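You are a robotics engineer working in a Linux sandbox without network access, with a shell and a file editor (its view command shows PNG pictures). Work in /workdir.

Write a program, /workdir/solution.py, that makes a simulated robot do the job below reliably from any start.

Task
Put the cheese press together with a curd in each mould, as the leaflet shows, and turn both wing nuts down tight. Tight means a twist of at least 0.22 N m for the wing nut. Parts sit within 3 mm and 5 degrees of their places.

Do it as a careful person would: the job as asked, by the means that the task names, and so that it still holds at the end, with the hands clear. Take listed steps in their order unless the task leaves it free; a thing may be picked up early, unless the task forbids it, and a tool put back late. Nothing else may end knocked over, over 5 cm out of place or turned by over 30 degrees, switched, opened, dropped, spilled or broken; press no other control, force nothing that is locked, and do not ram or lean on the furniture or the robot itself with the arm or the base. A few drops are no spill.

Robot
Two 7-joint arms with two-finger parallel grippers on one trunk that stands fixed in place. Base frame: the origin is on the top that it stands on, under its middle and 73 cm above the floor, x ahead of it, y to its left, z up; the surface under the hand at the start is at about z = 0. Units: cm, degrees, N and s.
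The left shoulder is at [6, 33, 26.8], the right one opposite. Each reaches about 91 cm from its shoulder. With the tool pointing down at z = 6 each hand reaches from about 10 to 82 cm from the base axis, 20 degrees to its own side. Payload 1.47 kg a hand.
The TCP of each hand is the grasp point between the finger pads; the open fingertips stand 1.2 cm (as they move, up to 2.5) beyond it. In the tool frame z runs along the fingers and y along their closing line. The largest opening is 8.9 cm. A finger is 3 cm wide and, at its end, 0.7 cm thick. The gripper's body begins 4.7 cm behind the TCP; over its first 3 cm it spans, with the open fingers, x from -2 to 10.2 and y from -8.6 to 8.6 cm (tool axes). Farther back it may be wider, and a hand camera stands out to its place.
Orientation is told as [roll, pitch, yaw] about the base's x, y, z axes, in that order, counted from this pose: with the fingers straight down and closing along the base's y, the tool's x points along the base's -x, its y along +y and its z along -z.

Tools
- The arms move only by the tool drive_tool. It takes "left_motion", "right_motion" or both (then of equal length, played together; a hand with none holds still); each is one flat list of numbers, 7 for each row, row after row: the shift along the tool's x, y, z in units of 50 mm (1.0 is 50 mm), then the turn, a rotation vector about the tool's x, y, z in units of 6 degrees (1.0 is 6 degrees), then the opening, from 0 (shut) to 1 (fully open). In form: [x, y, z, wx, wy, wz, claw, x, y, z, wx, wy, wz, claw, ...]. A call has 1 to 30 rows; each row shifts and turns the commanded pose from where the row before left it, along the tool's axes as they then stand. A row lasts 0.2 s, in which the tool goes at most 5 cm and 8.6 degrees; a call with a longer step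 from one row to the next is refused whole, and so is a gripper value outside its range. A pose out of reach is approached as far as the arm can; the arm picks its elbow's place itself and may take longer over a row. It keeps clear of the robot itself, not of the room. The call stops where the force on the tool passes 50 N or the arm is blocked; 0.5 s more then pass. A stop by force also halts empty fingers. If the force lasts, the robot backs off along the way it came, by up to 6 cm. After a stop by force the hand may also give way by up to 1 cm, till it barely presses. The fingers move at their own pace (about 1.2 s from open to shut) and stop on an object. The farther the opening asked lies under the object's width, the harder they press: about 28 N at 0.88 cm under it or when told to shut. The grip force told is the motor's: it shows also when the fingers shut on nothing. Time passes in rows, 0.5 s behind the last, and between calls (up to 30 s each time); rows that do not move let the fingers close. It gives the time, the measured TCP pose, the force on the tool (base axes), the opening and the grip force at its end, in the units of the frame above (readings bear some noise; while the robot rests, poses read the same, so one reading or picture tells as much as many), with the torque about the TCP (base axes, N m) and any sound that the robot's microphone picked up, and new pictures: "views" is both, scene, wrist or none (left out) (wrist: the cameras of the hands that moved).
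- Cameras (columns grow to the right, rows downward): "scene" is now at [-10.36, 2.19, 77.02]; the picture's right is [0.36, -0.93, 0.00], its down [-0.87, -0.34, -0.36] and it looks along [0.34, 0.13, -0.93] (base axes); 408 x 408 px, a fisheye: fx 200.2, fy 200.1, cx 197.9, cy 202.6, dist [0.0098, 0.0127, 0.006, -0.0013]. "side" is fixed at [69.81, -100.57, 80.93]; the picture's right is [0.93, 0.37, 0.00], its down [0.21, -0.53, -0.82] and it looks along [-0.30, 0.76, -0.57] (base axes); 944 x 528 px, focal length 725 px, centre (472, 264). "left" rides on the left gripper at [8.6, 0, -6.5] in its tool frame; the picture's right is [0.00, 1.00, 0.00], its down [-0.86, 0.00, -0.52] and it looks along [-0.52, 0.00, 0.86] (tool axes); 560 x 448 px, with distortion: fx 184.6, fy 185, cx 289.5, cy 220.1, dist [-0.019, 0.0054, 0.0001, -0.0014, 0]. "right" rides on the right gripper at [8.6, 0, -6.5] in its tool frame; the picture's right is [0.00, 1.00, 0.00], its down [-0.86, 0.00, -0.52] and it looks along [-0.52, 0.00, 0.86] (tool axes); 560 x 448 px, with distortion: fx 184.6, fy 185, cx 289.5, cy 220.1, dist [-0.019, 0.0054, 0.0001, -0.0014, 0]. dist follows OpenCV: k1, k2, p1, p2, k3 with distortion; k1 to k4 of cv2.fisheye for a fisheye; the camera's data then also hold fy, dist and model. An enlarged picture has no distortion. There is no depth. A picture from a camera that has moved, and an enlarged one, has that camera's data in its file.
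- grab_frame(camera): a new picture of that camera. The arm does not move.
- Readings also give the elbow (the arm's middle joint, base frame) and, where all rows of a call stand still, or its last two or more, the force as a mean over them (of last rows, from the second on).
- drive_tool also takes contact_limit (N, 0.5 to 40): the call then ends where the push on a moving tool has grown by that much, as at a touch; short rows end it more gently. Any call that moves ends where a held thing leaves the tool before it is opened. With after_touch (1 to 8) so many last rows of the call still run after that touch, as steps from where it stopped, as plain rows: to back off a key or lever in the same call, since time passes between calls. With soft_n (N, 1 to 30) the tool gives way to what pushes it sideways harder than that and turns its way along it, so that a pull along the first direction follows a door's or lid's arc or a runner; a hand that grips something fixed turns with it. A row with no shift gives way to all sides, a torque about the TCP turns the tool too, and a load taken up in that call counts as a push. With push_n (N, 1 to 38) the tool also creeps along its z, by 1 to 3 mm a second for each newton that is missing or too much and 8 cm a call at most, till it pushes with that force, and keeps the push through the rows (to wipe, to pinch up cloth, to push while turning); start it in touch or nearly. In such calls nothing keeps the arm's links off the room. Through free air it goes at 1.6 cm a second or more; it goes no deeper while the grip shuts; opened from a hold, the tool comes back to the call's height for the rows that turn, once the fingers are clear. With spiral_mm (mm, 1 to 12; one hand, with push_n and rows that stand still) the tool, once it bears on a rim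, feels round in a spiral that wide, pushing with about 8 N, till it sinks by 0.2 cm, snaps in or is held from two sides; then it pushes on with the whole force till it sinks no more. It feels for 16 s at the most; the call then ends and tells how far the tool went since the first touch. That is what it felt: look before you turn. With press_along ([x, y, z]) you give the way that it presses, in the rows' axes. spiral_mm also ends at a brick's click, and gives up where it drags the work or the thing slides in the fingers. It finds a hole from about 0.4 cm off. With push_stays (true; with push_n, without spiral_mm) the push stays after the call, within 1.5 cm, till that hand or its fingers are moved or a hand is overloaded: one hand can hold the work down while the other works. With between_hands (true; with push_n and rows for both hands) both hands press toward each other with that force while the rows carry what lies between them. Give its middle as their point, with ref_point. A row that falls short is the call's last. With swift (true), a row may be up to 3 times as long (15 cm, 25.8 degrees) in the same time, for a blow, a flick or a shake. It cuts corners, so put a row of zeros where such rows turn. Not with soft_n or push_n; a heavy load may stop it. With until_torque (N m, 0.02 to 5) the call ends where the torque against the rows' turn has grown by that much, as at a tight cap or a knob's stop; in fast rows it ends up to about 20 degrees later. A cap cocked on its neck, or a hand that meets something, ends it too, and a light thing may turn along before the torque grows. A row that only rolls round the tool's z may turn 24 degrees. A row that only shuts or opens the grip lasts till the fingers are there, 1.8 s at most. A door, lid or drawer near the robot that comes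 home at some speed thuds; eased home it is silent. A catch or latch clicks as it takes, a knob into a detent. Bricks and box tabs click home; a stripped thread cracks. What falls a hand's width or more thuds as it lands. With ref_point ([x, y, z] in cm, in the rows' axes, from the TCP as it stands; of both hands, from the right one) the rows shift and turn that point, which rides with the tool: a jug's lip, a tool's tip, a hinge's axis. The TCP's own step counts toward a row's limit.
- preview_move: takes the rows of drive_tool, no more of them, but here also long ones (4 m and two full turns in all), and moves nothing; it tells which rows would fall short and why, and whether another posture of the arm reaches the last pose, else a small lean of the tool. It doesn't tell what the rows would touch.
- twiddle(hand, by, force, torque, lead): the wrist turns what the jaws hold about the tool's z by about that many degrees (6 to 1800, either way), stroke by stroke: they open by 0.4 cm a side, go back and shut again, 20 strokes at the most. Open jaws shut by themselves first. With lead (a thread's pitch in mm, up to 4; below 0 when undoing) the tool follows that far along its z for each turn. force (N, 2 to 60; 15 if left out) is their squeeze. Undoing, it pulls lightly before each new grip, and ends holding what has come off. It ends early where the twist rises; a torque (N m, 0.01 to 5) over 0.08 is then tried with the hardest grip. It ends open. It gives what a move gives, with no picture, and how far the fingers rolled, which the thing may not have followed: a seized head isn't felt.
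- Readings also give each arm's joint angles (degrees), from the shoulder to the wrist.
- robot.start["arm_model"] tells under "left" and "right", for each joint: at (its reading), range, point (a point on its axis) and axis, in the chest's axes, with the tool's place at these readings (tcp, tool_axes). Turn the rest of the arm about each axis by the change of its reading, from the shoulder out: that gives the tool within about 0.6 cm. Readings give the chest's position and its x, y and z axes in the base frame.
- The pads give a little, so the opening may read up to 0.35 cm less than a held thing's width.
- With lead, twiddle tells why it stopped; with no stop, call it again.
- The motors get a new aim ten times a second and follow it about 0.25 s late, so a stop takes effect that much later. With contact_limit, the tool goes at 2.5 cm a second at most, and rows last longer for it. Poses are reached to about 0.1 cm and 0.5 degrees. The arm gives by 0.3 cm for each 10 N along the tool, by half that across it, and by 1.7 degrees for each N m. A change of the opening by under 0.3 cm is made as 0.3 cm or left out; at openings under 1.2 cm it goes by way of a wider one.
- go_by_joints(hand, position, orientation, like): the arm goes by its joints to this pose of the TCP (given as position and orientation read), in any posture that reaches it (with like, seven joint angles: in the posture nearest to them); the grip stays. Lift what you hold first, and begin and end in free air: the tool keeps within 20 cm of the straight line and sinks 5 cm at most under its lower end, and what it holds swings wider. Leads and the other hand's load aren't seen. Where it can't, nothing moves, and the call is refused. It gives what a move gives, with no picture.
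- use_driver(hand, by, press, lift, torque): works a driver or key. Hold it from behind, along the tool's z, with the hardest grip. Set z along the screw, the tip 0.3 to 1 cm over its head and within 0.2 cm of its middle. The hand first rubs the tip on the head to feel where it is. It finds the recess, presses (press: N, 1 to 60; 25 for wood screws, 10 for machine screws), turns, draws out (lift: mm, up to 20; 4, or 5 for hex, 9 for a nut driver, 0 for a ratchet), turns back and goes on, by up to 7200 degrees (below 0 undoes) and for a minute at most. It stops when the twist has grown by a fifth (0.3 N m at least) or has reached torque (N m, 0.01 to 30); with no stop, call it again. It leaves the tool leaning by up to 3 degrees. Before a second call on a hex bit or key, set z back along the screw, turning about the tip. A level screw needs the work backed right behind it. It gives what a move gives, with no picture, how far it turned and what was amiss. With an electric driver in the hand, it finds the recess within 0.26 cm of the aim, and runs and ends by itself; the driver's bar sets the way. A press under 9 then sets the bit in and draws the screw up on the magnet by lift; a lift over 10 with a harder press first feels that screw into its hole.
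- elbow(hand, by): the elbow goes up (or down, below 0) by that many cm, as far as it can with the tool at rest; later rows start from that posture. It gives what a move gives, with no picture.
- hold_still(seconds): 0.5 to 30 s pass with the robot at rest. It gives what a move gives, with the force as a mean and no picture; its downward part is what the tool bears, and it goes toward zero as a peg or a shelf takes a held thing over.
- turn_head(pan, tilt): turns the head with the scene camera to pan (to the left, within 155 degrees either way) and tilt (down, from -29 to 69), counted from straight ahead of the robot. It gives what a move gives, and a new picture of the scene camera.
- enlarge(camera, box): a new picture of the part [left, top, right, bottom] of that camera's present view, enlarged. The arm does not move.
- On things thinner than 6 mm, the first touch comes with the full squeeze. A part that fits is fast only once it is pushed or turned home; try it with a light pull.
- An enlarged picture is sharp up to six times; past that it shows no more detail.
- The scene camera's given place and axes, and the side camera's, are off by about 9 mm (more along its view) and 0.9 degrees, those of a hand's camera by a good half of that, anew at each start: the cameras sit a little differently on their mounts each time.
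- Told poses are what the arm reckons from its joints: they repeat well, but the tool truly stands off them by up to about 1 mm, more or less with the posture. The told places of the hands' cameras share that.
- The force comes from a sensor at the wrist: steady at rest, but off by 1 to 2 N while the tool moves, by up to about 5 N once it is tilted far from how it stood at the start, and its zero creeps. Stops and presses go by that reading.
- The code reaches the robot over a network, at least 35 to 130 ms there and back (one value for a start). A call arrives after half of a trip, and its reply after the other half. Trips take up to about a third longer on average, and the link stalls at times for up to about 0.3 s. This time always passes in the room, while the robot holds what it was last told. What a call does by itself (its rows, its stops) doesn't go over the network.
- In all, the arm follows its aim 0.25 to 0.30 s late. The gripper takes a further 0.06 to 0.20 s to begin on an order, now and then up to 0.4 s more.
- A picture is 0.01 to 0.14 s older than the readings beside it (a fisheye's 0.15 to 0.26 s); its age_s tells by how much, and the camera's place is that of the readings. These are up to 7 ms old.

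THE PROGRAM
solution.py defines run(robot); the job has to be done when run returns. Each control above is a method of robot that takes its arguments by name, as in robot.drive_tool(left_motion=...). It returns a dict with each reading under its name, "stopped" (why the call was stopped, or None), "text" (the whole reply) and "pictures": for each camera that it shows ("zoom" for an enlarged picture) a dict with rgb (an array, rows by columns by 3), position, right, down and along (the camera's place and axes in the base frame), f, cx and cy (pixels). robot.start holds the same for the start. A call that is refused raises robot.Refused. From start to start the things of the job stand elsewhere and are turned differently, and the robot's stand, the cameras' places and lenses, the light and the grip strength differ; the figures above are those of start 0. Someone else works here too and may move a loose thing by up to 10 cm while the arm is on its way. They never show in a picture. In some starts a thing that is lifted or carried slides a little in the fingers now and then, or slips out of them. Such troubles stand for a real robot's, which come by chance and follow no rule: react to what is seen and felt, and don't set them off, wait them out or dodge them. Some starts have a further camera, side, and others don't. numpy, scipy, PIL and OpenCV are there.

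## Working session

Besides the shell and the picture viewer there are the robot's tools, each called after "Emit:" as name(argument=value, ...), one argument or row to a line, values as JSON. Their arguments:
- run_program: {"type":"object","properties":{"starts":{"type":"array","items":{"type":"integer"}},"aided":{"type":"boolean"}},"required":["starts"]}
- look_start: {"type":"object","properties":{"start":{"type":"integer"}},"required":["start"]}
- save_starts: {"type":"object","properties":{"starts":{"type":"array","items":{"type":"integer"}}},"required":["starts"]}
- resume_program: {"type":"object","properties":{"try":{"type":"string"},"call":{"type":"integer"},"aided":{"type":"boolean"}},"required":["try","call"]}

Start 0 reads:
clock: 0.0
left_position: [49.3, 31.0, 26.63]
left_orientation: [0.1, -0.1, 0.1]
left_force: [0.0, 0.0, 0.0]
left_moment: [0.0, 0.0, 0.0]
left_opening: 8.88
left_finger_force: 0.0
left_joint angles: [76.3, -22.5, -64.7, 118.8, -21.3, 72.4, -159.8]
left_elbow: [8.51, 42.99, 54.69]
right_position: [35.73, -16.03, 36.02]
right_orientation: [0.0, 0.0, 0.0]
right_force: [0.0, 0.0, 0.0]
right_moment: [0.0, 0.0, 0.0]
right_opening: 8.88
right_finger_force: 0.0
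right_joint angles: [64.2, -29.6, -25.2, 119.7, -12.2, 87.5, -137.6]
right_elbow: [3.49, -43.3, 54.61]
chest position: [0.01, 0.01, 26.81]
chest axes: [[1.0, 0.0, 0.0], [0.0, 1.0, 0.0], [0.0, 0.0, 1.0]]
head pan, tilt: [21.2, 68.8]
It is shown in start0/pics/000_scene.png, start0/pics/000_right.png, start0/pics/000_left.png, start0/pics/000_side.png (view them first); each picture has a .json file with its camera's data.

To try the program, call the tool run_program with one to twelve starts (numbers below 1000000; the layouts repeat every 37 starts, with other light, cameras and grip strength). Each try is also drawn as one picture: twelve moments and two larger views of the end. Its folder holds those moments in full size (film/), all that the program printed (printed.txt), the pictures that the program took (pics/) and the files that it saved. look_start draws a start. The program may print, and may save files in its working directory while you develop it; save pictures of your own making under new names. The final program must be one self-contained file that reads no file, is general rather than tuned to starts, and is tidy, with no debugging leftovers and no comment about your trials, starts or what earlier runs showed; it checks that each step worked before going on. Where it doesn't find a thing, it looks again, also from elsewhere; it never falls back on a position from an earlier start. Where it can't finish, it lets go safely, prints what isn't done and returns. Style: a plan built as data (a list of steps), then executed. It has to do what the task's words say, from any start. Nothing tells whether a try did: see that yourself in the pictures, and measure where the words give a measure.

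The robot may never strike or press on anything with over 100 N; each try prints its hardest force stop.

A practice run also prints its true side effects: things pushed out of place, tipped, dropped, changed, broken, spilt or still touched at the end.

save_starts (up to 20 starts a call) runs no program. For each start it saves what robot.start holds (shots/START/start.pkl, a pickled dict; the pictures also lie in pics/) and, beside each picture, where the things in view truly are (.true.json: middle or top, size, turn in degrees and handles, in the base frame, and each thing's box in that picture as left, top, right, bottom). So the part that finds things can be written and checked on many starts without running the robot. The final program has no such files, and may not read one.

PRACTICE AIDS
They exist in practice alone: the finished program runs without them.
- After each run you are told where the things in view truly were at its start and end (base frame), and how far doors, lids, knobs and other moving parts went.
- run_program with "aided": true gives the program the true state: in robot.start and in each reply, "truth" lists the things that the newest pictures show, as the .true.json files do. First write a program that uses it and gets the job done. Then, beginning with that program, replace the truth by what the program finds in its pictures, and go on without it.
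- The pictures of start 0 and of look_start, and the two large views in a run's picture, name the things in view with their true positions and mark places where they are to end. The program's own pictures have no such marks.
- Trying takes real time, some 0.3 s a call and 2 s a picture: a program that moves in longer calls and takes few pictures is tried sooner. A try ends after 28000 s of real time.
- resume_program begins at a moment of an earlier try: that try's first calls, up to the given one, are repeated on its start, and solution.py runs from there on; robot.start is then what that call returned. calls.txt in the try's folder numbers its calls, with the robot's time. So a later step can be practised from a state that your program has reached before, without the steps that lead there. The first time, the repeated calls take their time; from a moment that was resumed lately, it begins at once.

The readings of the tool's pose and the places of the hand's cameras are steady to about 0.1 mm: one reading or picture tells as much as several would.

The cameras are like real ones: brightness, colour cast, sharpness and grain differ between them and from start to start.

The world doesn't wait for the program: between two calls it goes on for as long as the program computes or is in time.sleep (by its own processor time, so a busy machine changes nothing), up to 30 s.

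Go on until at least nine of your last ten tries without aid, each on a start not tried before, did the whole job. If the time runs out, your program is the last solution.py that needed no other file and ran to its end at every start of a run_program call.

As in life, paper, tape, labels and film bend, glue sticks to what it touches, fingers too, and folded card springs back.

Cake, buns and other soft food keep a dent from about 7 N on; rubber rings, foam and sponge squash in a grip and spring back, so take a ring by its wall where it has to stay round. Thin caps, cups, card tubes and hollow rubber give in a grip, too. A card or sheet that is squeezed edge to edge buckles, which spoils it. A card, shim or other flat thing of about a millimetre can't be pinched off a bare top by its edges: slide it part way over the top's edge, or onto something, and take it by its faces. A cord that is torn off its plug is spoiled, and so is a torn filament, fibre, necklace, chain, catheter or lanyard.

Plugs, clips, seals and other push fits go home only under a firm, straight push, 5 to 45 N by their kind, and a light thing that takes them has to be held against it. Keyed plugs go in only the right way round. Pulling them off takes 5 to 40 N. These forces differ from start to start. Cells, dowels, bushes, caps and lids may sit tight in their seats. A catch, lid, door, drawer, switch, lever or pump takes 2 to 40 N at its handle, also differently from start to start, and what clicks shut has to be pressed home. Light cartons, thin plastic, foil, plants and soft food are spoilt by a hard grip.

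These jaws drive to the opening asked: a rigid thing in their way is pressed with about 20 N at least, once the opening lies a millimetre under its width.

```bash
cd /workdir; ls -laR . | head -50; for f in start0/pics/*.json; do echo $f; cat $f; echo; done; nproc; free -g; python3 -c "import sys, numpy, scipy, cv2; print(sys.version, numpy.__version__, scipy.__version__, cv2.__version__)"
```

```text
.:
total 16
drwxr-xr-x  4 agent agent 4096 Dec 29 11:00 .
drwxr-xr-x 22 root  root  4096 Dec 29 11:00 ..
drwxr-xr-x  2 agent agent 4096 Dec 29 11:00 pics
drwxr-xr-x  3 agent agent 4096 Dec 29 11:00 start0

./pics:
total 8
drwxr-xr-x 2 agent agent 4096 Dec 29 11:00 .
drwxr-xr-x 4 agent agent 4096 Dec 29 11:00 ..

./start0:
total 12
drwxr-xr-x 3 agent agent 4096 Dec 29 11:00 .
drwxr-xr-x 4 agent agent 4096 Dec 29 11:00 ..
drwxr-xr-x 2 agent agent 4096 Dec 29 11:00 pics

./start0/pics:
total 1660
drwxr-xr-x 2 agent agent   4096 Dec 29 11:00 .
drwxr-xr-x 3 agent agent   4096 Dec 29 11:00 ..
-rw-r--r-- 1 agent agent    266 Jan  1  1970 000_left.json
-rw-r--r-- 1 agent agent 299144 Jan  1  1970 000_left.png
-rw-r--r-- 1 agent agent    270 Jan  1  1970 000_right.json
-rw-r--r-- 1 agent agent 338204 Jan  1  1970 000_right.png
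-rw-r--r-- 1 agent agent    269 Jan  1  1970 000_scene.json
-rw-r--r-- 1 agent agent 271306 Jan  1  1970 000_scene.png
-rw-r--r-- 1 agent agent    196 Jan  1  1970 000_side.json
-rw-r--r-- 1 agent agent 755766 Jan  1  1970 000_side.png
start0/pics/000_left.json
{"position": [40.6, 31.08, 33.17], "right": [-0.0015, 1.0, 0.0], "down": [0.8555, 0.0012, 0.5178], "along": [0.5178, 0.0007, -0.8555], "f": 184.6, "cx": 289.5, "cy": 220.1, "fy": 185.0, "dist": [-0.019, 0.0054, 0.0001, -0.0014, 0], "model": "radial", "age_s": 0.027}
start0/pics/000_right.json
{"position": [27.16, -16.0, 42.52], "right": [-0.0011, 1.0, -0.0011], "down": [0.856, 0.0015, 0.5168], "along": [0.5168, -0.0003, -0.856], "f": 184.6, "cx": 289.5, "cy": 220.1, "fy": 185.0, "dist": [-0.019, 0.0054, 0.0001, -0.0014, 0], "model": "radial", "age_s": 0.041}
start0/pics/000_scene.json
{"position": [-10.36, 2.19, 77.02], "right": [0.3623, -0.9321, 0.0], "down": [-0.8687, -0.3377, -0.3624], "along": [0.3377, 0.1313, -0.932], "f": 200.2, "cx": 197.9, "cy": 202.6, "fy": 200.1, "dist": [0.0098, 0.0127, 0.006, -0.0013], "model": "fisheye", "age_s": 0.185}
start0/pics/000_side.json
{"position": [69.81, -100.57, 80.93], "right": [0.9288, 0.3705, 0.0], "down": [0.2123, -0.5321, -0.8196], "along": [-0.3037, 0.7613, -0.5729], "f": 725.3, "cx": 472.0, "cy": 264.0, "age_s": 0.102}
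2
               total        used        free      shared  buff/cache   available
Mem:               3           0           3           0           0           3
Swap:              0           0           0
3.13.15 (main, Aug  5 2026, 12:25:43) [GCC 15.3.0] 2.3.5 1.16.1 4.12.0
```

View /workdir/start0/pics/000_scene.png

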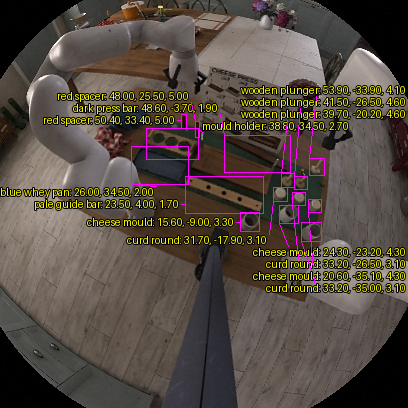

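View /workdir/start0/pics/000_side.png

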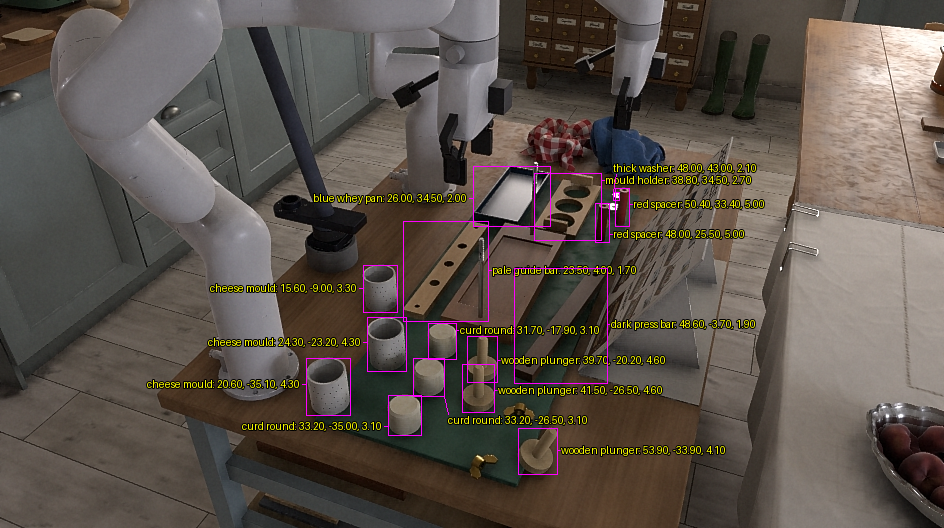

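View /workdir/start0/pics/000_left.png

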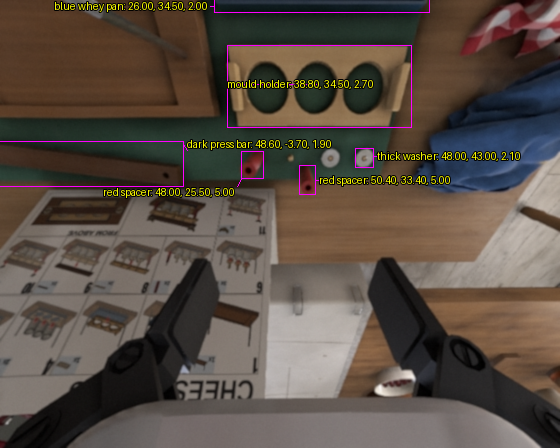

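View /workdir/start0/pics/000_right.png

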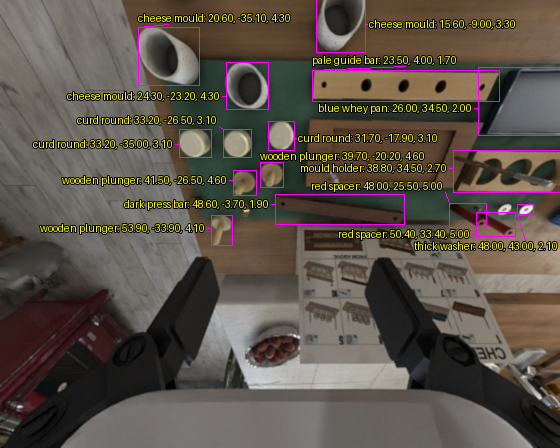

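Emit:
save_starts(
  starts=[0,1,2,3,4,5,6,7,8,9,10,11,12,13,14,15,16,17,18,19],
)

```text
shots/0: start.pkl, pics/000_scene.true.json, pics/000_right.true.json, pics/000_left.true.json, pics/000_side.true.json
shots/1: start.pkl, pics/000_scene.true.json, pics/000_right.true.json, pics/000_left.true.json, pics/000_side.true.json
shots/2: start.pkl, pics/000_scene.true.json, pics/000_right.true.json, pics/000_left.true.json, pics/000_side.true.json
shots/3: start.pkl, pics/000_scene.true.json, pics/000_right.true.json, pics/000_left.true.json, pics/000_side.true.json
shots/4: start.pkl, pics/000_scene.true.json, pics/000_right.true.json, pics/000_left.true.json, pics/000_side.true.json
shots/5: start.pkl, pics/000_scene.true.json, pics/000_right.true.json, pics/000_left.true.json, pics/000_side.true.json
shots/6: start.pkl, pics/000_scene.true.json, pics/000_right.true.json, pics/000_left.true.json, pics/000_side.true.json
shots/7: start.pkl, pics/000_scene.true.json, pics/000_right.true.json, pics/000_left.true.json, pics/000_side.true.json
shots/8: start.pkl, pics/000_scene.true.json, pics/000_right.true.json, pics/000_left.true.json, pics/000_side.true.json
shots/9: start.pkl, pics/000_scene.true.json, pics/000_right.true.json, pics/000_left.true.json, pics/000_side.true.json
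shots/10: start.pkl, pics/000_scene.true.json, pics/000_right.true.json, pics/000_left.true.json, pics/000_side.true.json
shots/11: start.pkl, pics/000_scene.true.json, pics/000_right.true.json, pics/000_left.true.json, pics/000_side.true.json
shots/12: start.pkl, pics/000_scene.true.json, pics/000_right.true.json, pics/000_left.true.json, pics/000_side.true.json
shots/13: start.pkl, pics/000_scene.true.json, pics/000_right.true.json, pics/000_left.true.json, pics/000_side.true.json
shots/14: start.pkl, pics/000_scene.true.json, pics/000_right.true.json, pics/000_left.true.json, pics/000_side.true.json
shots/15: start.pkl, pics/000_scene.true.json, pics/000_right.true.json, pics/000_left.true.json, pics/000_side.true.json
shots/16: start.pkl, pics/000_scene.true.json, pics/000_right.true.json, pics/000_left.true.json, pics/000_side.true.json
shots/17: start.pkl, pics/000_scene.true.json, pics/000_right.true.json, pics/000_left.true.json, pics/000_side.true.json
shots/18: start.pkl, pics/000_scene.true.json, pics/000_right.true.json, pics/000_left.true.json, pics/000_side.true.json
shots/19: start.pkl, pics/000_scene.true.json, pics/000_right.true.json, pics/000_left.true.json, pics/000_side.true.json
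```

Emit:
save_starts(
  starts=[20,21,22,23,24,25,26,27,28,29,30,31,32,33,34,35,36],
)

```text
shots/20: start.pkl, pics/000_scene.true.json, pics/000_right.true.json, pics/000_left.true.json, pics/000_side.true.json
shots/21: start.pkl, pics/000_scene.true.json, pics/000_right.true.json, pics/000_left.true.json, pics/000_side.true.json
shots/22: start.pkl, pics/000_scene.true.json, pics/000_right.true.json, pics/000_left.true.json, pics/000_side.true.json
shots/23: start.pkl, pics/000_scene.true.json, pics/000_right.true.json, pics/000_left.true.json, pics/000_side.true.json
shots/24: start.pkl, pics/000_scene.true.json, pics/000_right.true.json, pics/000_left.true.json, pics/000_side.true.json
shots/25: start.pkl, pics/000_scene.true.json, pics/000_right.true.json, pics/000_left.true.json, pics/000_side.true.json
shots/26: start.pkl, pics/000_scene.true.json, pics/000_right.true.json, pics/000_left.true.json, pics/000_side.true.json
shots/27: start.pkl, pics/000_scene.true.json, pics/000_right.true.json, pics/000_left.true.json, pics/000_side.true.json
shots/28: start.pkl, pics/000_scene.true.json, pics/000_right.true.json, pics/000_left.true.json, pics/000_side.true.json
shots/29: start.pkl, pics/000_scene.true.json, pics/000_right.true.json, pics/000_left.true.json, pics/000_side.true.json
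shots/30: start.pkl, pics/000_scene.true.json, pics/000_right.true.json, pics/000_left.true.json, pics/000_side.true.json
shots/31: start.pkl, pics/000_scene.true.json, pics/000_right.true.json, pics/000_left.true.json, pics/000_side.true.json
shots/32: start.pkl, pics/000_scene.true.json, pics/000_right.true.json, pics/000_left.true.json, pics/000_side.true.json
shots/33: start.pkl, pics/000_scene.true.json, pics/000_right.true.json, pics/000_left.true.json, pics/000_side.true.json
shots/34: start.pkl, pics/000_scene.true.json, pics/000_right.true.json, pics/000_left.true.json, pics/000_side.true.json
shots/35: start.pkl, pics/000_scene.true.json, pics/000_right.true.json, pics/000_left.true.json, pics/000_side.true.json
shots/36: start.pkl, pics/000_scene.true.json, pics/000_right.true.json, pics/000_left.true.json, pics/000_side.true.json
```

```bash
cd /workdir; ls -R shots/0; cat shots/0/pics/000_side.true.json; echo; cat shots/0/pics/000_right.true.json; python3 -c "
import pickle
s=pickle.load(open('shots/0/start.pkl','rb'))
for k,v in s.items():
    if k=='pictures':
        for c,p in v.items(): print(c,{a:(b if a!='rgb' else b.shape) for a,b in p.items()})
    else: print(k,repr(v))
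"
```

```text
shots/0:
pics
start.pkl

shots/0/pics:
000_left.json
000_left.png
000_left.true.json
000_right.json
000_right.png
000_right.true.json
000_scene.json
000_scene.png
000_scene.true.json
000_side.json
000_side.png
000_side.true.json
{"time_s": 0.0, "things": [{"name": "blue whey pan", "centre": [26.0, 34.5, 2.0], "size": [23.5, 10.0, 2.0], "yaw": -90.0, "tilt": 0, "foot_top_z": [1.0, 3.0], "box": [473, 166, 550, 226]}, {"name": "mould holder", "centre": [38.8, 34.5, 2.7], "size": [22.5, 9.0, 3.4], "yaw": -90.0, "tilt": 0, "foot_top_z": [1.0, 4.4], "box": [534, 173, 601, 240]}, {"name": "cheese mould", "centre": [15.6, -9.0, 3.3], "size": [5.8, 5.8, 6.5], "yaw": 92.0, "tilt": 0, "foot_top_z": [0.0, 6.5], "box": [363, 265, 397, 312]}, {"name": "curd round", "centre": [31.7, -17.9, 3.1], "size": [4.7, 4.7, 4.2], "yaw": 167.0, "tilt": 0, "foot_top_z": [1.0, 5.2], "box": [428, 323, 456, 359]}, {"name": "wooden plunger", "centre": [39.7, -20.2, 4.6], "size": [4.9, 4.9, 7.2], "yaw": -93.0, "tilt": 0, "foot_top_z": [1.0, 8.2], "box": [467, 336, 497, 382]}, {"name": "cheese mould", "centre": [24.3, -23.2, 4.3], "size": [5.8, 5.8, 6.5], "yaw": -91.0, "tilt": 0, "foot_top_z": [1.0, 7.5], "box": [367, 317, 406, 371]}, {"name": "curd round", "centre": [33.2, -26.5, 3.1], "size": [4.7, 4.7, 4.2], "yaw": -90.0, "tilt": 0, "foot_top_z": [1.0, 5.2], "box": [413, 358, 444, 396]}, {"name": "wooden plunger", "centre": [41.5, -26.5, 4.6], "size": [4.9, 4.9, 7.2], "yaw": -90.0, "tilt": 0, "foot_top_z": [1.0, 8.2], "box": [462, 364, 494, 412]}, {"name": "cheese mould", "centre": [20.6, -35.1, 4.3], "size": [5.8, 5.8, 6.5], "yaw": -96.0, "tilt": 0, "foot_top_z": [1.0, 7.5], "box": [306, 358, 350, 415]}, {"name": "curd round", "centre": [33.2, -35.0, 3.1], "size": [4.7, 4.7, 4.2], "yaw":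 -90.0, "tilt": 0, "foot_top_z": [1.0, 5.2], "box": [388, 395, 421, 435]}, {"name": "wooden plunger", "centre": [53.9, -33.9, 4.1], "size": [4.9, 4.9, 7.2], "yaw": 77.0, "tilt": 20, "foot_top_z": [-0.2, 8.5], "box": [518, 428, 557, 474]}, {"name": "pale guide bar", "centre": [23.5, 4.0, 1.7], "size": [32.0, 4.0, 1.4], "yaw": -90.0, "tilt": 0, "foot_top_z": [1.0, 2.4], "box": [403, 221, 488, 321]}, {"name": "dark press bar", "centre": [48.6, -3.7, 1.9], "size": [32.0, 3.2, 1.8], "yaw": 82.0, "tilt": 0, "foot_top_z": [1.0, 2.8], "box": [514, 268, 607, 383]}, {"name": "red spacer", "centre": [50.4, 33.4, 5.0], "size": [2.0, 2.0, 8.0], "yaw": -134.0, "tilt": 0, "foot_top_z": [1.0, 9.0], "box": [615, 188, 629, 226]}, {"name": "thick washer", "centre": [48.0, 43.0, 2.1], "size": [2.8, 2.8, 0.5], "yaw": -90.0, "tilt": 0, "foot_top_z": [1.8, 2.3], "box": [613, 192, 619, 200]}, {"name": "red spacer", "centre": [48.0, 25.5, 5.0], "size": [2.0, 2.0, 8.0], "yaw": -90.0, "tilt": 0, "foot_top_z": [1.0, 9.0], "box": [595, 203, 609, 242]}]}
{"time_s": 0.0, "things": [{"name": "blue whey pan", "centre": [26.0, 34.5, 2.0], "size": [23.5, 10.0, 2.0], "yaw": -90.0, "tilt": 0, "foot_top_z": [1.0, 3.0], "box": [478, 67, 577, 135]}, {"name": "mould holder", "centre": [38.8, 34.5, 2.7], "size": [22.5, 9.0, 3.4], "yaw": -90.0, "tilt": 0, "foot_top_z": [1.0, 4.4], "box": [453, 150, 576, 192]}, {"name": "cheese mould", "centre": [15.6, -9.0, 3.3], "size": [5.8, 5.8, 6.5], "yaw": 92.0, "tilt": 0, "foot_top_z": [0.0, 6.5], "box": [316, -8, 365, 52]}, {"name": "curd round", "centre": [31.7, -17.9, 3.1], "size": [4.7, 4.7, 4.2], "yaw": 167.0, "tilt": 0, "foot_top_z": [1.0, 5.2], "box": [268, 121, 294, 150]}, {"name": "wooden plunger", "centre": [39.7, -20.2, 4.6], "size": [4.9, 4.9, 7.2], "yaw": -93.0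, "tilt": 0, "foot_top_z": [1.0, 8.2], "box": [260, 162, 283, 187]}, {"name": "cheese mould", "centre": [24.3, -23.2, 4.3], "size": [5.8, 5.8, 6.5], "yaw": -91.0, "tilt": 0, "foot_top_z": [1.0, 7.5], "box": [226, 62, 268, 109]}, {"name": "curd round", "centre": [33.2, -26.5, 3.1], "size": [4.7, 4.7, 4.2], "yaw": -90.0, "tilt": 0, "foot_top_z": [1.0, 5.2], "box": [223, 129, 251, 157]}, {"name": "wooden plunger", "centre": [41.5, -26.5, 4.6], "size": [4.9, 4.9, 7.2], "yaw": -90.0, "tilt": 0, "foot_top_z": [1.0, 8.2], "box": [233, 170, 256, 195]}, {"name": "cheese mould", "centre": [20.6, -35.1, 4.3], "size": [5.8, 5.8, 6.5], "yaw": -96.0, "tilt": 0, "foot_top_z": [1.0, 7.5], "box": [138, 27, 199, 85]}, {"name": "curd round", "centre": [33.2, -35.0, 3.1], "size": [4.7, 4.7, 4.2], "yaw": -90.0, "tilt": 0, "foot_top_z": [1.0, 5.2], "box": [179, 129, 211, 157]}, {"name": "wooden plunger", "centre": [53.9, -33.9, 4.1], "size": [4.9, 4.9, 7.2], "yaw": 77.0, "tilt": 20, "foot_top_z": [-0.2, 8.5], "box": [211, 215, 232, 245]}, {"name": "pale guide bar", "centre": [23.5, 4.0, 1.7], "size": [32.0, 4.0, 1.4], "yaw": -90.0, "tilt": 0, "foot_top_z": [1.0, 2.4], "box": [312, 70, 499, 101]}, {"name": "dark press bar", "centre": [48.6, -3.7, 1.9], "size": [32.0, 3.2, 1.8], "yaw": 82.0, "tilt": 0, "foot_top_z": [1.0, 2.8], "box": [275, 194, 404, 224]}, {"name": "red spacer", "centre": [50.4, 33.4, 5.0], "size": [2.0, 2.0, 8.0], "yaw": -134.0, "tilt": 0, "foot_top_z": [1.0, 9.0], "box": [476, 212, 515, 236]}, {"name": "thick washer", "centre": [48.0, 43.0, 2.1], "size": [2.8, 2.8, 0.5], "yaw": -90.0, "tilt": 0, "foot_top_z": [1.8, 2.3], "box": [517, 204, 533, 214]}, {"name": "red spacer", "centre": [48.0, 25.5, 5.0], "size": [2.0, 2.0, 8.0], "yaw": -90.0, "tilt": 0, "foot_top_z": [1.0, 9.0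], "box": [449, 203, 486, 227]}]}stopped None
text 'clock: 0.0\nleft_position: [49.3, 31.0, 26.63]\nleft_orientation: [0.1, -0.1, 0.1]\nleft_force: [0.0, 0.0, 0.0]\nleft_moment: [0.0, 0.0, 0.0]\nleft_opening: 8.88\nleft_finger_force: 0.0\nleft_joint angles: [76.3, -22.5, -64.7, 118.8, -21.3, 72.4, -159.8]\nleft_elbow: [8.51, 42.99, 54.69]\nright_position: [35.73, -16.03, 36.02]\nright_orientation: [0.0, 0.0, 0.0]\nright_force: [0.0, 0.0, 0.0]\nright_moment: [0.0, 0.0, 0.0]\nright_opening: 8.88\nright_finger_force: 0.0\nright_joint angles: [64.2, -29.6, -25.2, 119.7, -12.2, 87.5, -137.6]\nright_elbow: [3.49, -43.3, 54.61]\nchest position: [0.01, 0.01, 26.81]\nchest axes: [[1.0, 0.0, 0.0], [0.0, 1.0, 0.0], [0.0, 0.0, 1.0]]\nhead pan, tilt: [21.2, 68.8]'
clock 0.0
left_position [49.3, 31.0, 26.63]
left_orientation [0.1, -0.1, 0.1]
left_force [0.0, 0.0, 0.0]
left_moment [0.0, 0.0, 0.0]
left_opening 8.88
left_finger_force 0.0
left_joint angles [76.3, -22.5, -64.7, 118.8, -21.3, 72.4, -159.8]
left_elbow [8.51, 42.99, 54.69]
right_position [35.73, -16.03, 36.02]
right_orientation [0.0, 0.0, 0.0]
right_force [0.0, 0.0, 0.0]
right_moment [0.0, 0.0, 0.0]
right_opening 8.88
right_finger_force 0.0
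right_joint angles [64.2, -29.6, -25.2, 119.7, -12.2, 87.5, -137.6]
right_elbow [3.49, -43.3, 54.61]
chest position [0.01, 0.01, 26.81]
chest axes [[1.0, 0.0, 0.0], [0.0, 1.0, 0.0], [0.0, 0.0, 1.0]]
head pan, tilt [21.2, 68.8]
scene {'position': array([-10.36,   2.19,  77.02]), 'right': array([ 0.3623, -0.9321,  0.    ]), 'down': array([-0.8687, -0.3377, -0.3624]), 'along': array([ 0.3377,  0.1313, -0.932 ]), 'f': 200.2, 'cx': 197.9, 'cy': 202.6, 'fy': 200.1, 'dist': array([ 0.0098,  0.0127,  0.006 , -0.0013]), 'model': 'fisheye', 'age_s': 0.185, 'rgb': (408, 408, 3)}
right {'position': array([ 27.16, -16.  ,  42.52]), 'right': array([-0.0011,  1.    , -0.0011]), 'down': array([0.856 , 0.0015, 0.5168]), 'along': array([ 5.168e-01, -3.000e-04, -8.560e-01]), 'f': 184.6, 'cx': 289.5, 'cy': 220.1, 'fy': 185.0, 'dist': array([-0.019 ,  0.0054,  0.0001, -0.0014,  0.    ]), 'model': 'radial', 'age_s': 0.041, 'rgb': (448, 560, 3)}
left {'position': array([40.6 , 31.08, 33.17]), 'right': array([-0.0015,  1.    ,  0.    ]), 'down': array([0.8555, 0.0012, 0.5178]), 'along': array([ 5.178e-01,  7.000e-04, -8.555e-01]), 'f': 184.6, 'cx': 289.5, 'cy': 220.1, 'fy': 185.0, 'dist': array([-0.019 ,  0.0054,  0.0001, -0.0014,  0.    ]), 'model': 'radial', 'age_s': 0.027, 'rgb': (448, 560, 3)}
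side {'position': array([  69.81, -100.57,   80.93]), 'right': array([0.9288, 0.3705, 0.    ]), 'down': array([ 0.2123, -0.5321, -0.8196]), 'along': array([-0.3037,  0.7613, -0.5729]), 'f': 725.3, 'cx': 472.0, 'cy': 264.0, 'age_s': 0.102, 'rgb': (528, 944, 3)}
arm_model {'left': {'at': [76.32, -22.45, -64.65, 118.76, -21.3, 72.4, -159.79], 'range': [[-175.0, 175.0], [-116.0, 118.0], [-175.0, 175.0], [-3.0, 181.0], [-175.0, 175.0], [-95.0, 178.0], [-175.0, 175.0]], 'point': [[6.0, 33.0, 0.0], [6.0, 33.0, 0.0], [3.35, 43.87, 27.08], [8.45, 42.98, 27.94], [42.13, 33.62, 24.51], [42.13, 33.62, 24.51], [49.27, 31.01, 14.81]], 'axis': [[0.0, 0.0, -1.0], [0.9716, 0.2366, 0.0], [0.0903, -0.371, -0.9242], [0.2184, 0.9128, -0.3451], [-0.8952, 0.3282, 0.3014], [0.3446, 0.9388, 0.0013], [-0.0014, -0.0009, 1.0]], 'slides': [False, False, False, False, False, False, False], 'tcp': [49.3, 31.02, -0.17], 'tool_axes': [[-1.0, -0.0009, -0.0014], [-0.0009, 1.0, 0.0009], [0.0014, 0.0009, -1.0]]}, 'right': {'at': [64.15, -29.57, -25.2, 119.72, -12.15, 87.51, -137.58], 'range': [[-175.0, 175.0], [-116.0, 118.0], [-175.0, 175.0], [-3.0, 181.0], [-175.0, 175.0], [-95.0, 178.0], [-175.0, 175.0]], 'point': [[6.0, -33.0, 0.0], [6.0, -33.0, 0.0], [-0.3, -46.01, 25.49], [3.51, -43.27, 27.83], [30.11, -21.17, 33.91], [30.11, -21.17, 33.91], [35.72, -16.04, 24.22]], 'axis': [[0.0, 0.0, 1.0], [-0.9, 0.4359, 0.0], [-0.2152, -0.4442, 0.8697], [-0.6528, 0.7278, 0.2102], [0.7374, 0.674, -0.0434], [-0.6747, 0.7381, -0.0002], [0.0002, -0.0001, -1.0]], 'slides': [False, False, False, False, False, False, False], 'tcp': [35.72, -16.04, 9.24], 'tool_axes': [[-1.0, -0.0002, -0.0002], [-0.0002, 1.0, -0.0001], [0.0002, -0.0001, -1.0]]}}
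```

```bash
cd /workdir; mkdir -p dev tmp; cat > dev/ov.py <<'E'
import json,pickle,glob
for s in range(37):
    st=pickle.load(open(f'shots/{s}/start.pkl','rb'))
    print('==',s,[c for c in ('scene','left','right','side') if c in st or c in st.get('pictures',{})],st['left_position'],st['left_orientation'],st['right_position'],st['right_orientation'],st['chest position'],st['head pan, tilt'])
    T={}
    for f in glob.glob(f'shots/{s}/pics/*.true.json'):
        for t in json.load(open(f))['things']:
            T[(t['name'],tuple(t['centre']))]=t
    for k in sorted(T):
        t=T[k]
        if s<6: print('   ',t['name'],t['centre'],t['size'],t['yaw'],t['tilt'],t['foot_top_z'],{a:b for a,b in t.items() if a not in('name','centre','size','yaw','tilt','foot_top_z','box')})
E
python3 dev/ov.py; python3 -c "
import pickle
s=pickle.load(open('shots/0/start.pkl','rb'));print(s.keys())"
```

```text
== 0 ['scene', 'left', 'right', 'side'] [49.3, 31.0, 26.63] [0.1, -0.1, 0.1] [35.73, -16.03, 36.02] [0.0, 0.0, 0.0] [0.01, 0.01, 26.81] [21.2, 68.8]
    blue whey pan [26.0, 34.5, 2.0] [23.5, 10.0, 2.0] -90.0 0 [1.0, 3.0] {}
    cheese mould [15.6, -9.0, 3.3] [5.8, 5.8, 6.5] 92.0 0 [0.0, 6.5] {}
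    cheese mould [20.6, -35.1, 4.3] [5.8, 5.8, 6.5] -96.0 0 [1.0, 7.5] {}
    cheese mould [24.3, -23.2, 4.3] [5.8, 5.8, 6.5] -91.0 0 [1.0, 7.5] {}
    curd round [31.7, -17.9, 3.1] [4.7, 4.7, 4.2] 167.0 0 [1.0, 5.2] {}
    curd round [33.2, -35.0, 3.1] [4.7, 4.7, 4.2] -90.0 0 [1.0, 5.2] {}
    curd round [33.2, -26.5, 3.1] [4.7, 4.7, 4.2] -90.0 0 [1.0, 5.2] {}
    dark press bar [48.6, -3.7, 1.9] [32.0, 3.2, 1.8] 82.0 0 [1.0, 2.8] {}
    mould holder [38.8, 34.5, 2.7] [22.5, 9.0, 3.4] -90.0 0 [1.0, 4.4] {}
    pale guide bar [23.5, 4.0, 1.7] [32.0, 4.0, 1.4] -90.0 0 [1.0, 2.4] {}
    red spacer [48.0, 25.5, 5.0] [2.0, 2.0, 8.0] -90.0 0 [1.0, 9.0] {}
    red spacer [50.4, 33.4, 5.0] [2.0, 2.0, 8.0] -134.0 0 [1.0, 9.0] {}
    thick washer [48.0, 43.0, 2.1] [2.8, 2.8, 0.5] -90.0 0 [1.8, 2.3] {}
    wooden plunger [39.7, -20.2, 4.6] [4.9, 4.9, 7.2] -93.0 0 [1.0, 8.2] {}
    wooden plunger [41.5, -26.5, 4.6] [4.9, 4.9, 7.2] -90.0 0 [1.0, 8.2] {}
    wooden plunger [53.9, -33.9, 4.1] [4.9, 4.9, 7.2] 77.0 20 [-0.2, 8.5] {}
== 1 ['scene', 'left', 'right', 'side'] [35.4, 16.72, 35.6] [-0.1, 0.0, 0.0] [36.55, -14.03, 35.39] [0.0, -0.1, 0.0] [0.01, 0.02, 26.8] [18.5, 44.3]
    blue whey pan [26.0, 34.5, 2.0] [23.5, 10.0, 2.0] -90.0 0 [1.0, 3.0] {}
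    cheese mould [15.3, -24.3, 3.3] [5.8, 5.8, 6.5] -44.0 0 [0.0, 6.5] {}
    cheese mould [20.0, -40.5, 3.9] [5.8, 5.8, 6.5] -22.0 19 [-0.3, 8.2] {}
    cheese mould [24.5, -18.0, 4.3] [5.8, 5.8, 6.5] -90.0 0 [1.0, 7.5] {}
    curd round [31.7, -37.0, 3.1] [4.7, 4.7, 4.2] -86.0 0 [1.0, 5.2] {}
    curd round [31.8, -26.4, 3.1] [4.7, 4.7, 4.2] -157.0 0 [1.0, 5.2] {}
    curd round [33.2, -18.0, 3.1] [4.7, 4.7, 4.2] -90.0 0 [1.0, 5.2] {}
    dark press bar [47.5, 4.0, 1.9] [32.0, 3.2, 1.8] -90.0 0 [1.0, 2.8] {}
    mould holder [38.8, 34.5, 2.7] [22.5, 9.0, 3.4] -90.0 0 [1.0, 4.4] {}
    pale guide bar [23.5, 4.0, 1.7] [32.0, 4.0, 1.4] -90.0 0 [1.0, 2.4] {}
    red spacer [49.9, 31.6, 5.0] [2.0, 2.0, 8.0] 58.0 0 [1.0, 9.0] {}
    red spacer [50.3, 25.5, 5.0] [2.0, 2.0, 8.0] -54.0 0 [1.0, 9.0] {}
    thick washer [48.0, 43.0, 2.1] [2.8, 2.8, 0.5] -90.0 0 [1.8, 2.3] {}
    wooden plunger [39.9, -41.0, 4.1] [4.9, 4.9, 7.2] -61.0 19 [-0.3, 8.6] {}
    wooden plunger [41.5, -18.0, 4.6] [4.9, 4.9, 7.2] -90.0 0 [1.0, 8.2] {}
    wooden plunger [42.0, -24.8, 4.6] [4.9, 4.9, 7.2] -87.0 0 [1.0, 8.2] {}
== 2 ['scene', 'left', 'right', 'side'] [35.83, 15.99, 31.75] [-0.2, -0.1, 0.1] [37.56, -10.99, 32.83] [0.0, 0.0, 0.0] [-0.0, 0.02, 26.81] [26.5, 50.3]
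    blue whey pan [26.0, 34.5, 2.0] [23.5, 10.0, 2.0] -90.0 0 [1.0, 3.0] {}
    cheese mould [21.4, -17.9, 4.3] [5.8, 5.8, 6.5] -46.0 0 [1.0, 7.5] {}
    cheese mould [24.5, -35.0, 4.3] [5.8, 5.8, 6.5] -90.0 0 [1.0, 7.5] {}
    cheese mould [24.5, -26.5, 4.3] [5.8, 5.8, 6.5] -90.0 0 [1.0, 7.5] {}
    curd round [31.3, -17.9, 3.1] [4.7, 4.7, 4.2] 8.0 0 [1.0, 5.2] {}
    curd round [33.2, -35.0, 3.1] [4.7, 4.7, 4.2] -90.0 0 [1.0, 5.2] {}
    curd round [33.5, -24.6, 3.1] [4.7, 4.7, 4.2] -102.0 0 [1.0, 5.2] {}
    dark press bar [47.5, 4.0, 1.9] [32.0, 3.2, 1.8] -90.0 0 [1.0, 2.8] {}
    mould holder [38.8, 34.5, 2.7] [22.5, 9.0, 3.4] -90.0 0 [1.0, 4.4] {}
    pale guide bar [17.3, 5.0, 0.7] [32.0, 4.0, 1.4] -92.0 0 [0.0, 1.4] {}
    red spacer [48.0, 25.5, 5.0] [2.0, 2.0, 8.0] -90.0 0 [1.0, 9.0] {}
    red spacer [48.0, 31.0, 5.0] [2.0, 2.0, 8.0] -90.0 0 [1.0, 9.0] {}
    thick washer [48.0, 43.0, 2.1] [2.8, 2.8, 0.5] -90.0 0 [1.8, 2.3] {}
    wooden plunger [41.5, -35.0, 4.6] [4.9, 4.9, 7.2] -90.0 0 [1.0, 8.2] {}
    wooden plunger [42.8, -25.3, 4.6] [4.9, 4.9, 7.2] -5.0 0 [1.0, 8.2] {}
    wooden plunger [49.8, -25.4, 4.6] [4.9, 4.9, 7.2] -164.0 0 [1.0, 8.2] {}
== 3 ['scene', 'left', 'right', 'side'] [35.39, 16.72, 32.75] [0.0, 0.0, 0.0] [36.44, -14.38, 35.08] [0.0, 0.0, -0.1] [-0.01, -0.01, 26.79] [23.5, 55.1]
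    blue whey pan [24.5, 37.9, 2.0] [23.5, 10.0, 2.0] -81.0 0 [1.0, 3.0] {}
    cheese mould [17.0, -26.5, 3.7] [5.8, 5.8, 6.5] 30.0 11 [-0.2, 7.7] {}
    cheese mould [17.1, -17.0, 3.3] [5.8, 5.8, 6.5] -101.0 0 [0.0, 6.5] {}
    cheese mould [29.7, -38.9, 4.3] [5.8, 5.8, 6.5] -156.0 0 [1.0, 7.5] {}
    curd round [32.5, -28.4, 3.1] [4.7, 4.7, 4.2] -68.0 0 [1.0, 5.2] {}
    curd round [33.2, -18.0, 3.1] [4.7, 4.7, 4.2] -90.0 0 [1.0, 5.2] {}
    curd round [49.6, -38.2, 3.1] [4.7, 4.7, 4.2] 108.0 0 [1.0, 5.2] {}
    dark press bar [47.5, 4.0, 1.9] [32.0, 3.2, 1.8] -90.0 0 [1.0, 2.8] {}
    mould holder [38.8, 34.5, 2.7] [22.5, 9.0, 3.4] -90.0 0 [1.0, 4.4] {}
    pale guide bar [20.3, 6.9, 1.7] [32.0, 4.0, 1.4] 71.0 0 [1.0, 2.4] {}
    red spacer [48.0, 25.5, 5.0] [2.0, 2.0, 8.0] -90.0 0 [1.0, 9.0] {}
    red spacer [48.0, 31.0, 5.0] [2.0, 2.0, 8.0] -90.0 0 [1.0, 9.0] {}
    thick washer [48.0, 43.0, 2.1] [2.8, 2.8, 0.5] -90.0 0 [1.8, 2.3] {}
    wooden plunger [41.5, -35.0, 4.6] [4.9, 4.9, 7.2] -90.0 0 [1.0, 8.2] {}
    wooden plunger [41.5, -26.5, 4.6] [4.9, 4.9, 7.2] -90.0 0 [1.0, 8.2] {}
    wooden plunger [41.5, -18.0, 4.6] [4.9, 4.9, 7.2] -90.0 0 [1.0, 8.2] {}
== 4 ['scene', 'left', 'right', 'side'] [37.01, 27.8, 30.67] [0.0, 0.0, 0.0] [52.85, -9.17, 27.35] [0.0, 0.0, 0.0] [-0.0, 0.0, 26.8] [24.7, 68.8]
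    blue whey pan [26.0, 39.5, 2.0] [23.5, 10.0, 2.0] -90.0 0 [1.0, 3.0] {}
    cheese mould [14.4, -21.2, 3.3] [5.8, 5.8, 6.5] 72.0 0 [0.0, 6.5] {}
    cheese mould [24.5, -35.7, 3.9] [5.8, 5.8, 6.5] 32.0 16 [-0.4, 8.1] {}
    cheese mould [24.5, -13.0, 4.3] [5.8, 5.8, 6.5] -90.0 0 [1.0, 7.5] {}
    curd round [29.7, -22.2, 3.1] [4.7, 4.7, 4.2] 62.0 0 [1.0, 5.2] {}
    curd round [37.6, -28.9, 3.1] [4.7, 4.7, 4.2] 158.0 0 [1.0, 5.2] {}
    curd round [40.2, -12.4, 3.1] [4.7, 4.7, 4.2] -6.0 0 [1.0, 5.2] {}
    dark press bar [47.5, 9.0, 1.9] [32.0, 3.2, 1.8] -90.0 0 [1.0, 2.8] {}
    mould holder [38.8, 39.5, 2.7] [22.5, 9.0, 3.4] -90.0 0 [1.0, 4.4] {}
    pale guide bar [23.5, 9.0, 1.7] [32.0, 4.0, 1.4] -90.0 0 [1.0, 2.4] {}
    red spacer [47.0, 28.3, 5.0] [2.0, 2.0, 8.0] -123.0 0 [1.0, 9.0] {}
    red spacer [48.0, 36.0, 5.0] [2.0, 2.0, 8.0] -90.0 0 [1.0, 9.0] {}
    thick washer [48.0, 48.0, 2.1] [2.8, 2.8, 0.5] -90.0 0 [1.8, 2.3] {}
    wooden plunger [41.5, -21.5, 4.6] [4.9, 4.9, 7.2] -90.0 0 [1.0, 8.2] {}
    wooden plunger [50.0, -14.1, 4.6] [4.9, 4.9, 7.2] 11.0 0 [1.0, 8.2] {}
    wooden plunger [53.4, -35.2, 4.1] [4.9, 4.9, 7.2] 124.0 20 [-0.3, 8.5] {}
== 5 ['scene', 'left', 'right', 'side'] [38.48, 25.68, 33.34] [0.0, -0.1, 0.1] [37.38, -11.59, 30.37] [0.0, 0.0, 0.0] [0.0, -0.01, 26.8] [11.5, 68.8]
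    blue whey pan [25.7, 36.8, 2.0] [23.5, 10.0, 2.0] 87.0 0 [1.0, 3.0] {}
    cheese mould [15.7, -25.0, 3.3] [5.8, 5.8, 6.5] 53.0 0 [0.0, 6.5] {}
    cheese mould [16.5, -9.2, 3.3] [5.8, 5.8, 6.5] -69.0 0 [0.0, 6.5] {}
    cheese mould [20.0, -40.3, 4.0] [5.8, 5.8, 6.5] 29.0 22 [-0.5, 8.5] {}
    curd round [33.2, -35.0, 3.1] [4.7, 4.7, 4.2] -90.0 0 [1.0, 5.2] {}
    curd round [33.2, -26.5, 3.1] [4.7, 4.7, 4.2] -90.0 0 [1.0, 5.2] {}
    curd round [33.2, -18.0, 3.1] [4.7, 4.7, 4.2] -90.0 0 [1.0, 5.2] {}
    dark press bar [47.5, 4.0, 1.9] [32.0, 3.2, 1.8] -90.0 0 [1.0, 2.8] {}
    mould holder [38.8, 34.5, 2.7] [22.5, 9.0, 3.4] -90.0 0 [1.0, 4.4] {}
    pale guide bar [23.5, 4.0, 1.7] [32.0, 4.0, 1.4] -90.0 0 [1.0, 2.4] {}
    red spacer [48.0, 25.5, 5.0] [2.0, 2.0, 8.0] -90.0 0 [1.0, 9.0] {}
    red spacer [48.0, 31.0, 5.0] [2.0, 2.0, 8.0] -90.0 0 [1.0, 9.0] {}
    thick washer [48.0, 43.0, 2.1] [2.8, 2.8, 0.5] -90.0 0 [1.8, 2.3] {}
    wooden plunger [39.7, -18.3, 4.6] [4.9, 4.9, 7.2] -91.0 0 [1.0, 8.2] {}
    wooden plunger [41.5, -35.0, 4.6] [4.9, 4.9, 7.2] -90.0 0 [1.0, 8.2] {}
    wooden plunger [50.6, -20.8, 4.6] [4.9, 4.9, 7.2] 131.0 0 [1.0, 8.2] {}
== 6 ['scene', 'left', 'right', 'side'] [40.63, 22.28, 28.82] [0.1, -0.1, 0.1] [38.27, -8.37, 34.56] [0.0, 0.0, -0.1] [0.01, -0.0, 26.79] [-1.6, 53.2]
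== 7 ['scene', 'left', 'right', 'side'] [46.19, 2.44, 33.6] [-0.1, -0.1, 0.0] [9.03, -72.86, 27.32] [0.1, 0.0, -0.1] [-0.01, -0.0, 26.8] [1.9, 39.8]
== 8 ['scene', 'left', 'right', 'side'] [34.83, 17.88, 34.08] [0.0, 0.0, 0.0] [66.53, -32.98, 21.68] [0.1, 0.0, -0.1] [-0.02, -0.0, 26.81] [-1.1, 65.6]
== 9 ['scene', 'left', 'right', 'side'] [42.06, 19.25, 28.89] [0.1, -0.2, 0.0] [37.94, -9.72, 32.86] [0.0, 0.0, 0.0] [0.0, -0.02, 26.81] [23.4, 59.0]
== 10 ['scene', 'left', 'right', 'side'] [37.39, 11.74, 32.17] [0.1, 0.0, 0.0] [36.13, -15.07, 33.06] [0.0, 0.0, 0.0] [-0.0, -0.0, 26.79] [-29.8, 68.8]
== 11 ['scene', 'left', 'right', 'side'] [42.88, 31.83, 28.62] [0.0, 0.0, 0.0] [38.42, -7.68, 32.72] [0.0, 0.0, 0.0] [0.0, 0.0, 26.8] [24.3, 67.5]
== 12 ['scene', 'left', 'right', 'side'] [41.65, 20.3, 27.28] [0.1, 0.0, 0.1] [38.34, -7.94, 36.24] [0.0, 0.0, 0.0] [0.01, 0.01, 26.79] [23.2, 68.8]
== 13 ['scene', 'left', 'right', 'side'] [37.25, 12.18, 34.97] [-0.1, 0.0, 0.0] [43.45, -15.85, 29.0] [0.0, 0.0, 0.0] [-0.01, 0.0, 26.8] [-11.3, 61.5]
== 14 ['scene', 'left', 'right', 'side'] [40.85, 21.62, 26.26] [0.1, 0.0, 0.0] [37.47, -11.33, 31.86] [0.0, 0.0, 0.0] [-0.01, 0.01, 26.81] [12.2, 62.5]
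== 15 ['scene', 'left', 'right', 'side'] [44.37, 41.26, 25.67] [0.0, 0.0, 0.0] [38.51, -7.03, 35.57] [0.0, 0.1, -0.1] [-0.0, 0.02, 26.81] [-14.0, 60.6]
== 16 ['scene', 'left', 'right', 'side'] [43.33, 25.03, 28.31] [-0.1, 0.0, -0.1] [37.36, -11.75, 30.48] [0.0, 0.0, 0.0] [-0.01, 0.02, 26.79] [-20.9, 47.5]
== 17 ['scene', 'left', 'right', 'side'] [44.95, 31.93, 28.25] [0.1, 0.0, 0.0] [38.38, -7.84, 29.63] [0.0, -0.1, 0.0] [-0.01, 0.0, 26.8] [7.8, 59.2]
== 18 ['scene', 'left', 'right', 'side'] [36.16, 14.96, 31.76] [0.0, 0.0, -0.1] [34.57, -18.37, 35.07] [-0.1, 0.1, 0.0] [-0.0, -0.01, 26.81] [-8.5, 68.8]
== 19 ['scene', 'left', 'right', 'side'] [39.37, 24.43, 32.19] [0.2, -0.2, 0.3] [38.06, -9.22, 30.27] [0.0, 0.1, -0.1] [-0.0, 0.01, 26.79] [-13.8, 66.4]
== 20 ['scene', 'left', 'right', 'side'] [37.21, 27.54, 32.75] [0.0, 0.0, 0.0] [38.73, -5.88, 28.03] [0.0, 0.0, 0.0] [0.0, 0.01, 26.79] [3.1, 68.8]
== 21 ['scene', 'left', 'right', 'side'] [46.81, 33.55, 27.48] [0.0, 0.0, 0.0] [44.99, -10.78, 28.61] [0.0, 0.0, 0.0] [0.01, 0.01, 26.79] [-9.1, 47.8]
== 22 ['scene', 'left', 'right', 'side'] [42.94, 17.29, 27.99] [0.0, 0.0, 0.0] [36.86, -13.25, 34.91] [0.0, -0.1, 0.0] [0.01, 0.01, 26.79] [-26.7, 58.6]
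== 23 ['scene', 'left', 'right', 'side'] [39.45, 24.21, 31.01] [0.1, -0.1, 0.0] [38.08, -9.23, 31.57] [0.0, 0.0, 0.0] [-0.0, 0.01, 26.81] [1.7, 66.7]
== 24 ['scene', 'left', 'right', 'side'] [45.85, 36.71, 29.96] [0.0, -0.1, -0.1] [38.47, -7.41, 35.28] [0.0, 0.0, 0.0] [-0.01, 0.01, 26.8] [26.4, 52.6]
== 25 ['scene', 'left', 'right', 'side'] [40.35, 34.95, 29.26] [-0.2, 0.1, -0.1] [52.14, -3.15, 26.06] [0.0, 0.0, 0.0] [-0.01, -0.01, 26.79] [-8.9, 68.8]
== 26 ['scene', 'left', 'right', 'side'] [40.74, 21.94, 25.5] [0.0, 0.0, 0.0] [36.93, -12.97, 33.02] [0.1, 0.1, -0.3] [0.02, -0.0, 26.8] [-9.5, 57.4]
== 27 ['scene', 'left', 'right', 'side'] [46.27, -0.42, 30.31] [0.0, 0.0, 0.0] [6.8, -73.05, 33.53] [0.0, 0.0, -0.1] [-0.02, 0.0, 26.79] [-39.1, 58.4]
== 28 ['scene', 'left', 'right', 'side'] [41.8, 19.86, 29.42] [0.0, 0.0, 0.1] [37.78, -10.41, 32.97] [0.0, 0.0, -0.1] [0.0, 0.0, 26.81] [-17.3, 53.3]
== 29 ['scene', 'left', 'right', 'side'] [40.29, 22.84, 32.22] [-0.1, -0.2, 0.1] [38.12, -9.0, 33.77] [0.0, 0.0, 0.0] [-0.0, 0.0, 26.81] [-17.7, 68.3]
== 30 ['scene', 'left', 'right', 'side'] [38.37, 7.95, 28.49] [0.0, 0.0, 0.0] [40.62, -22.21, 31.7] [0.0, -0.1, -0.1] [-0.01, -0.01, 26.83] [7.6, 68.8]
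== 31 ['scene', 'left', 'right', 'side'] [49.97, -2.53, 30.15] [0.0, 0.0, 0.0] [36.26, -43.91, 31.7] [0.0, -0.1, 0.0] [0.0, -0.01, 26.81] [-30.4, 56.0]
== 32 ['scene', 'left', 'right', 'side'] [40.92, 21.74, 27.69] [0.0, 0.0, 0.1] [36.29, -14.71, 35.7] [0.0, -0.1, -0.1] [-0.02, 0.0, 26.79] [-5.3, 45.0]
== 33 ['scene', 'left', 'right', 'side'] [34.59, 18.4, 34.9] [0.0, 0.0, 0.0] [37.46, -11.54, 35.91] [0.0, -0.1, 0.0] [-0.01, -0.01, 26.79] [-14.2, 44.1]
== 34 ['scene', 'left', 'right', 'side'] [38.01, 26.32, 32.67] [-0.4, 0.1, 0.3] [38.08, -9.08, 30.59] [0.0, 0.1, 0.0] [0.02, 0.01, 26.83] [6.9, 64.8]
== 35 ['scene', 'left', 'right', 'side'] [37.96, 9.64, 35.68] [0.0, 0.0, 0.0] [45.01, -28.18, 25.67] [0.0, 0.0, 0.0] [-0.02, 0.01, 26.8] [-28.9, 68.8]
== 36 ['scene', 'left', 'right', 'side'] [39.76, 28.87, 28.57] [0.0, 0.0, 0.0] [37.97, -9.57, 35.57] [0.0, 0.0, 0.0] [0.01, -0.0, 26.79] [-5.7, 58.9]
dict_keys(['stopped', 'text', 'clock', 'left_position', 'left_orientation', 'left_force', 'left_moment', 'left_opening', 'left_finger_force', 'left_joint angles', 'left_elbow', 'right_position', 'right_orientation', 'right_force', 'right_moment', 'right_opening', 'right_finger_force', 'right_joint angles', 'right_elbow', 'chest position', 'chest axes', 'head pan, tilt', 'pictures', 'arm_model'])
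```

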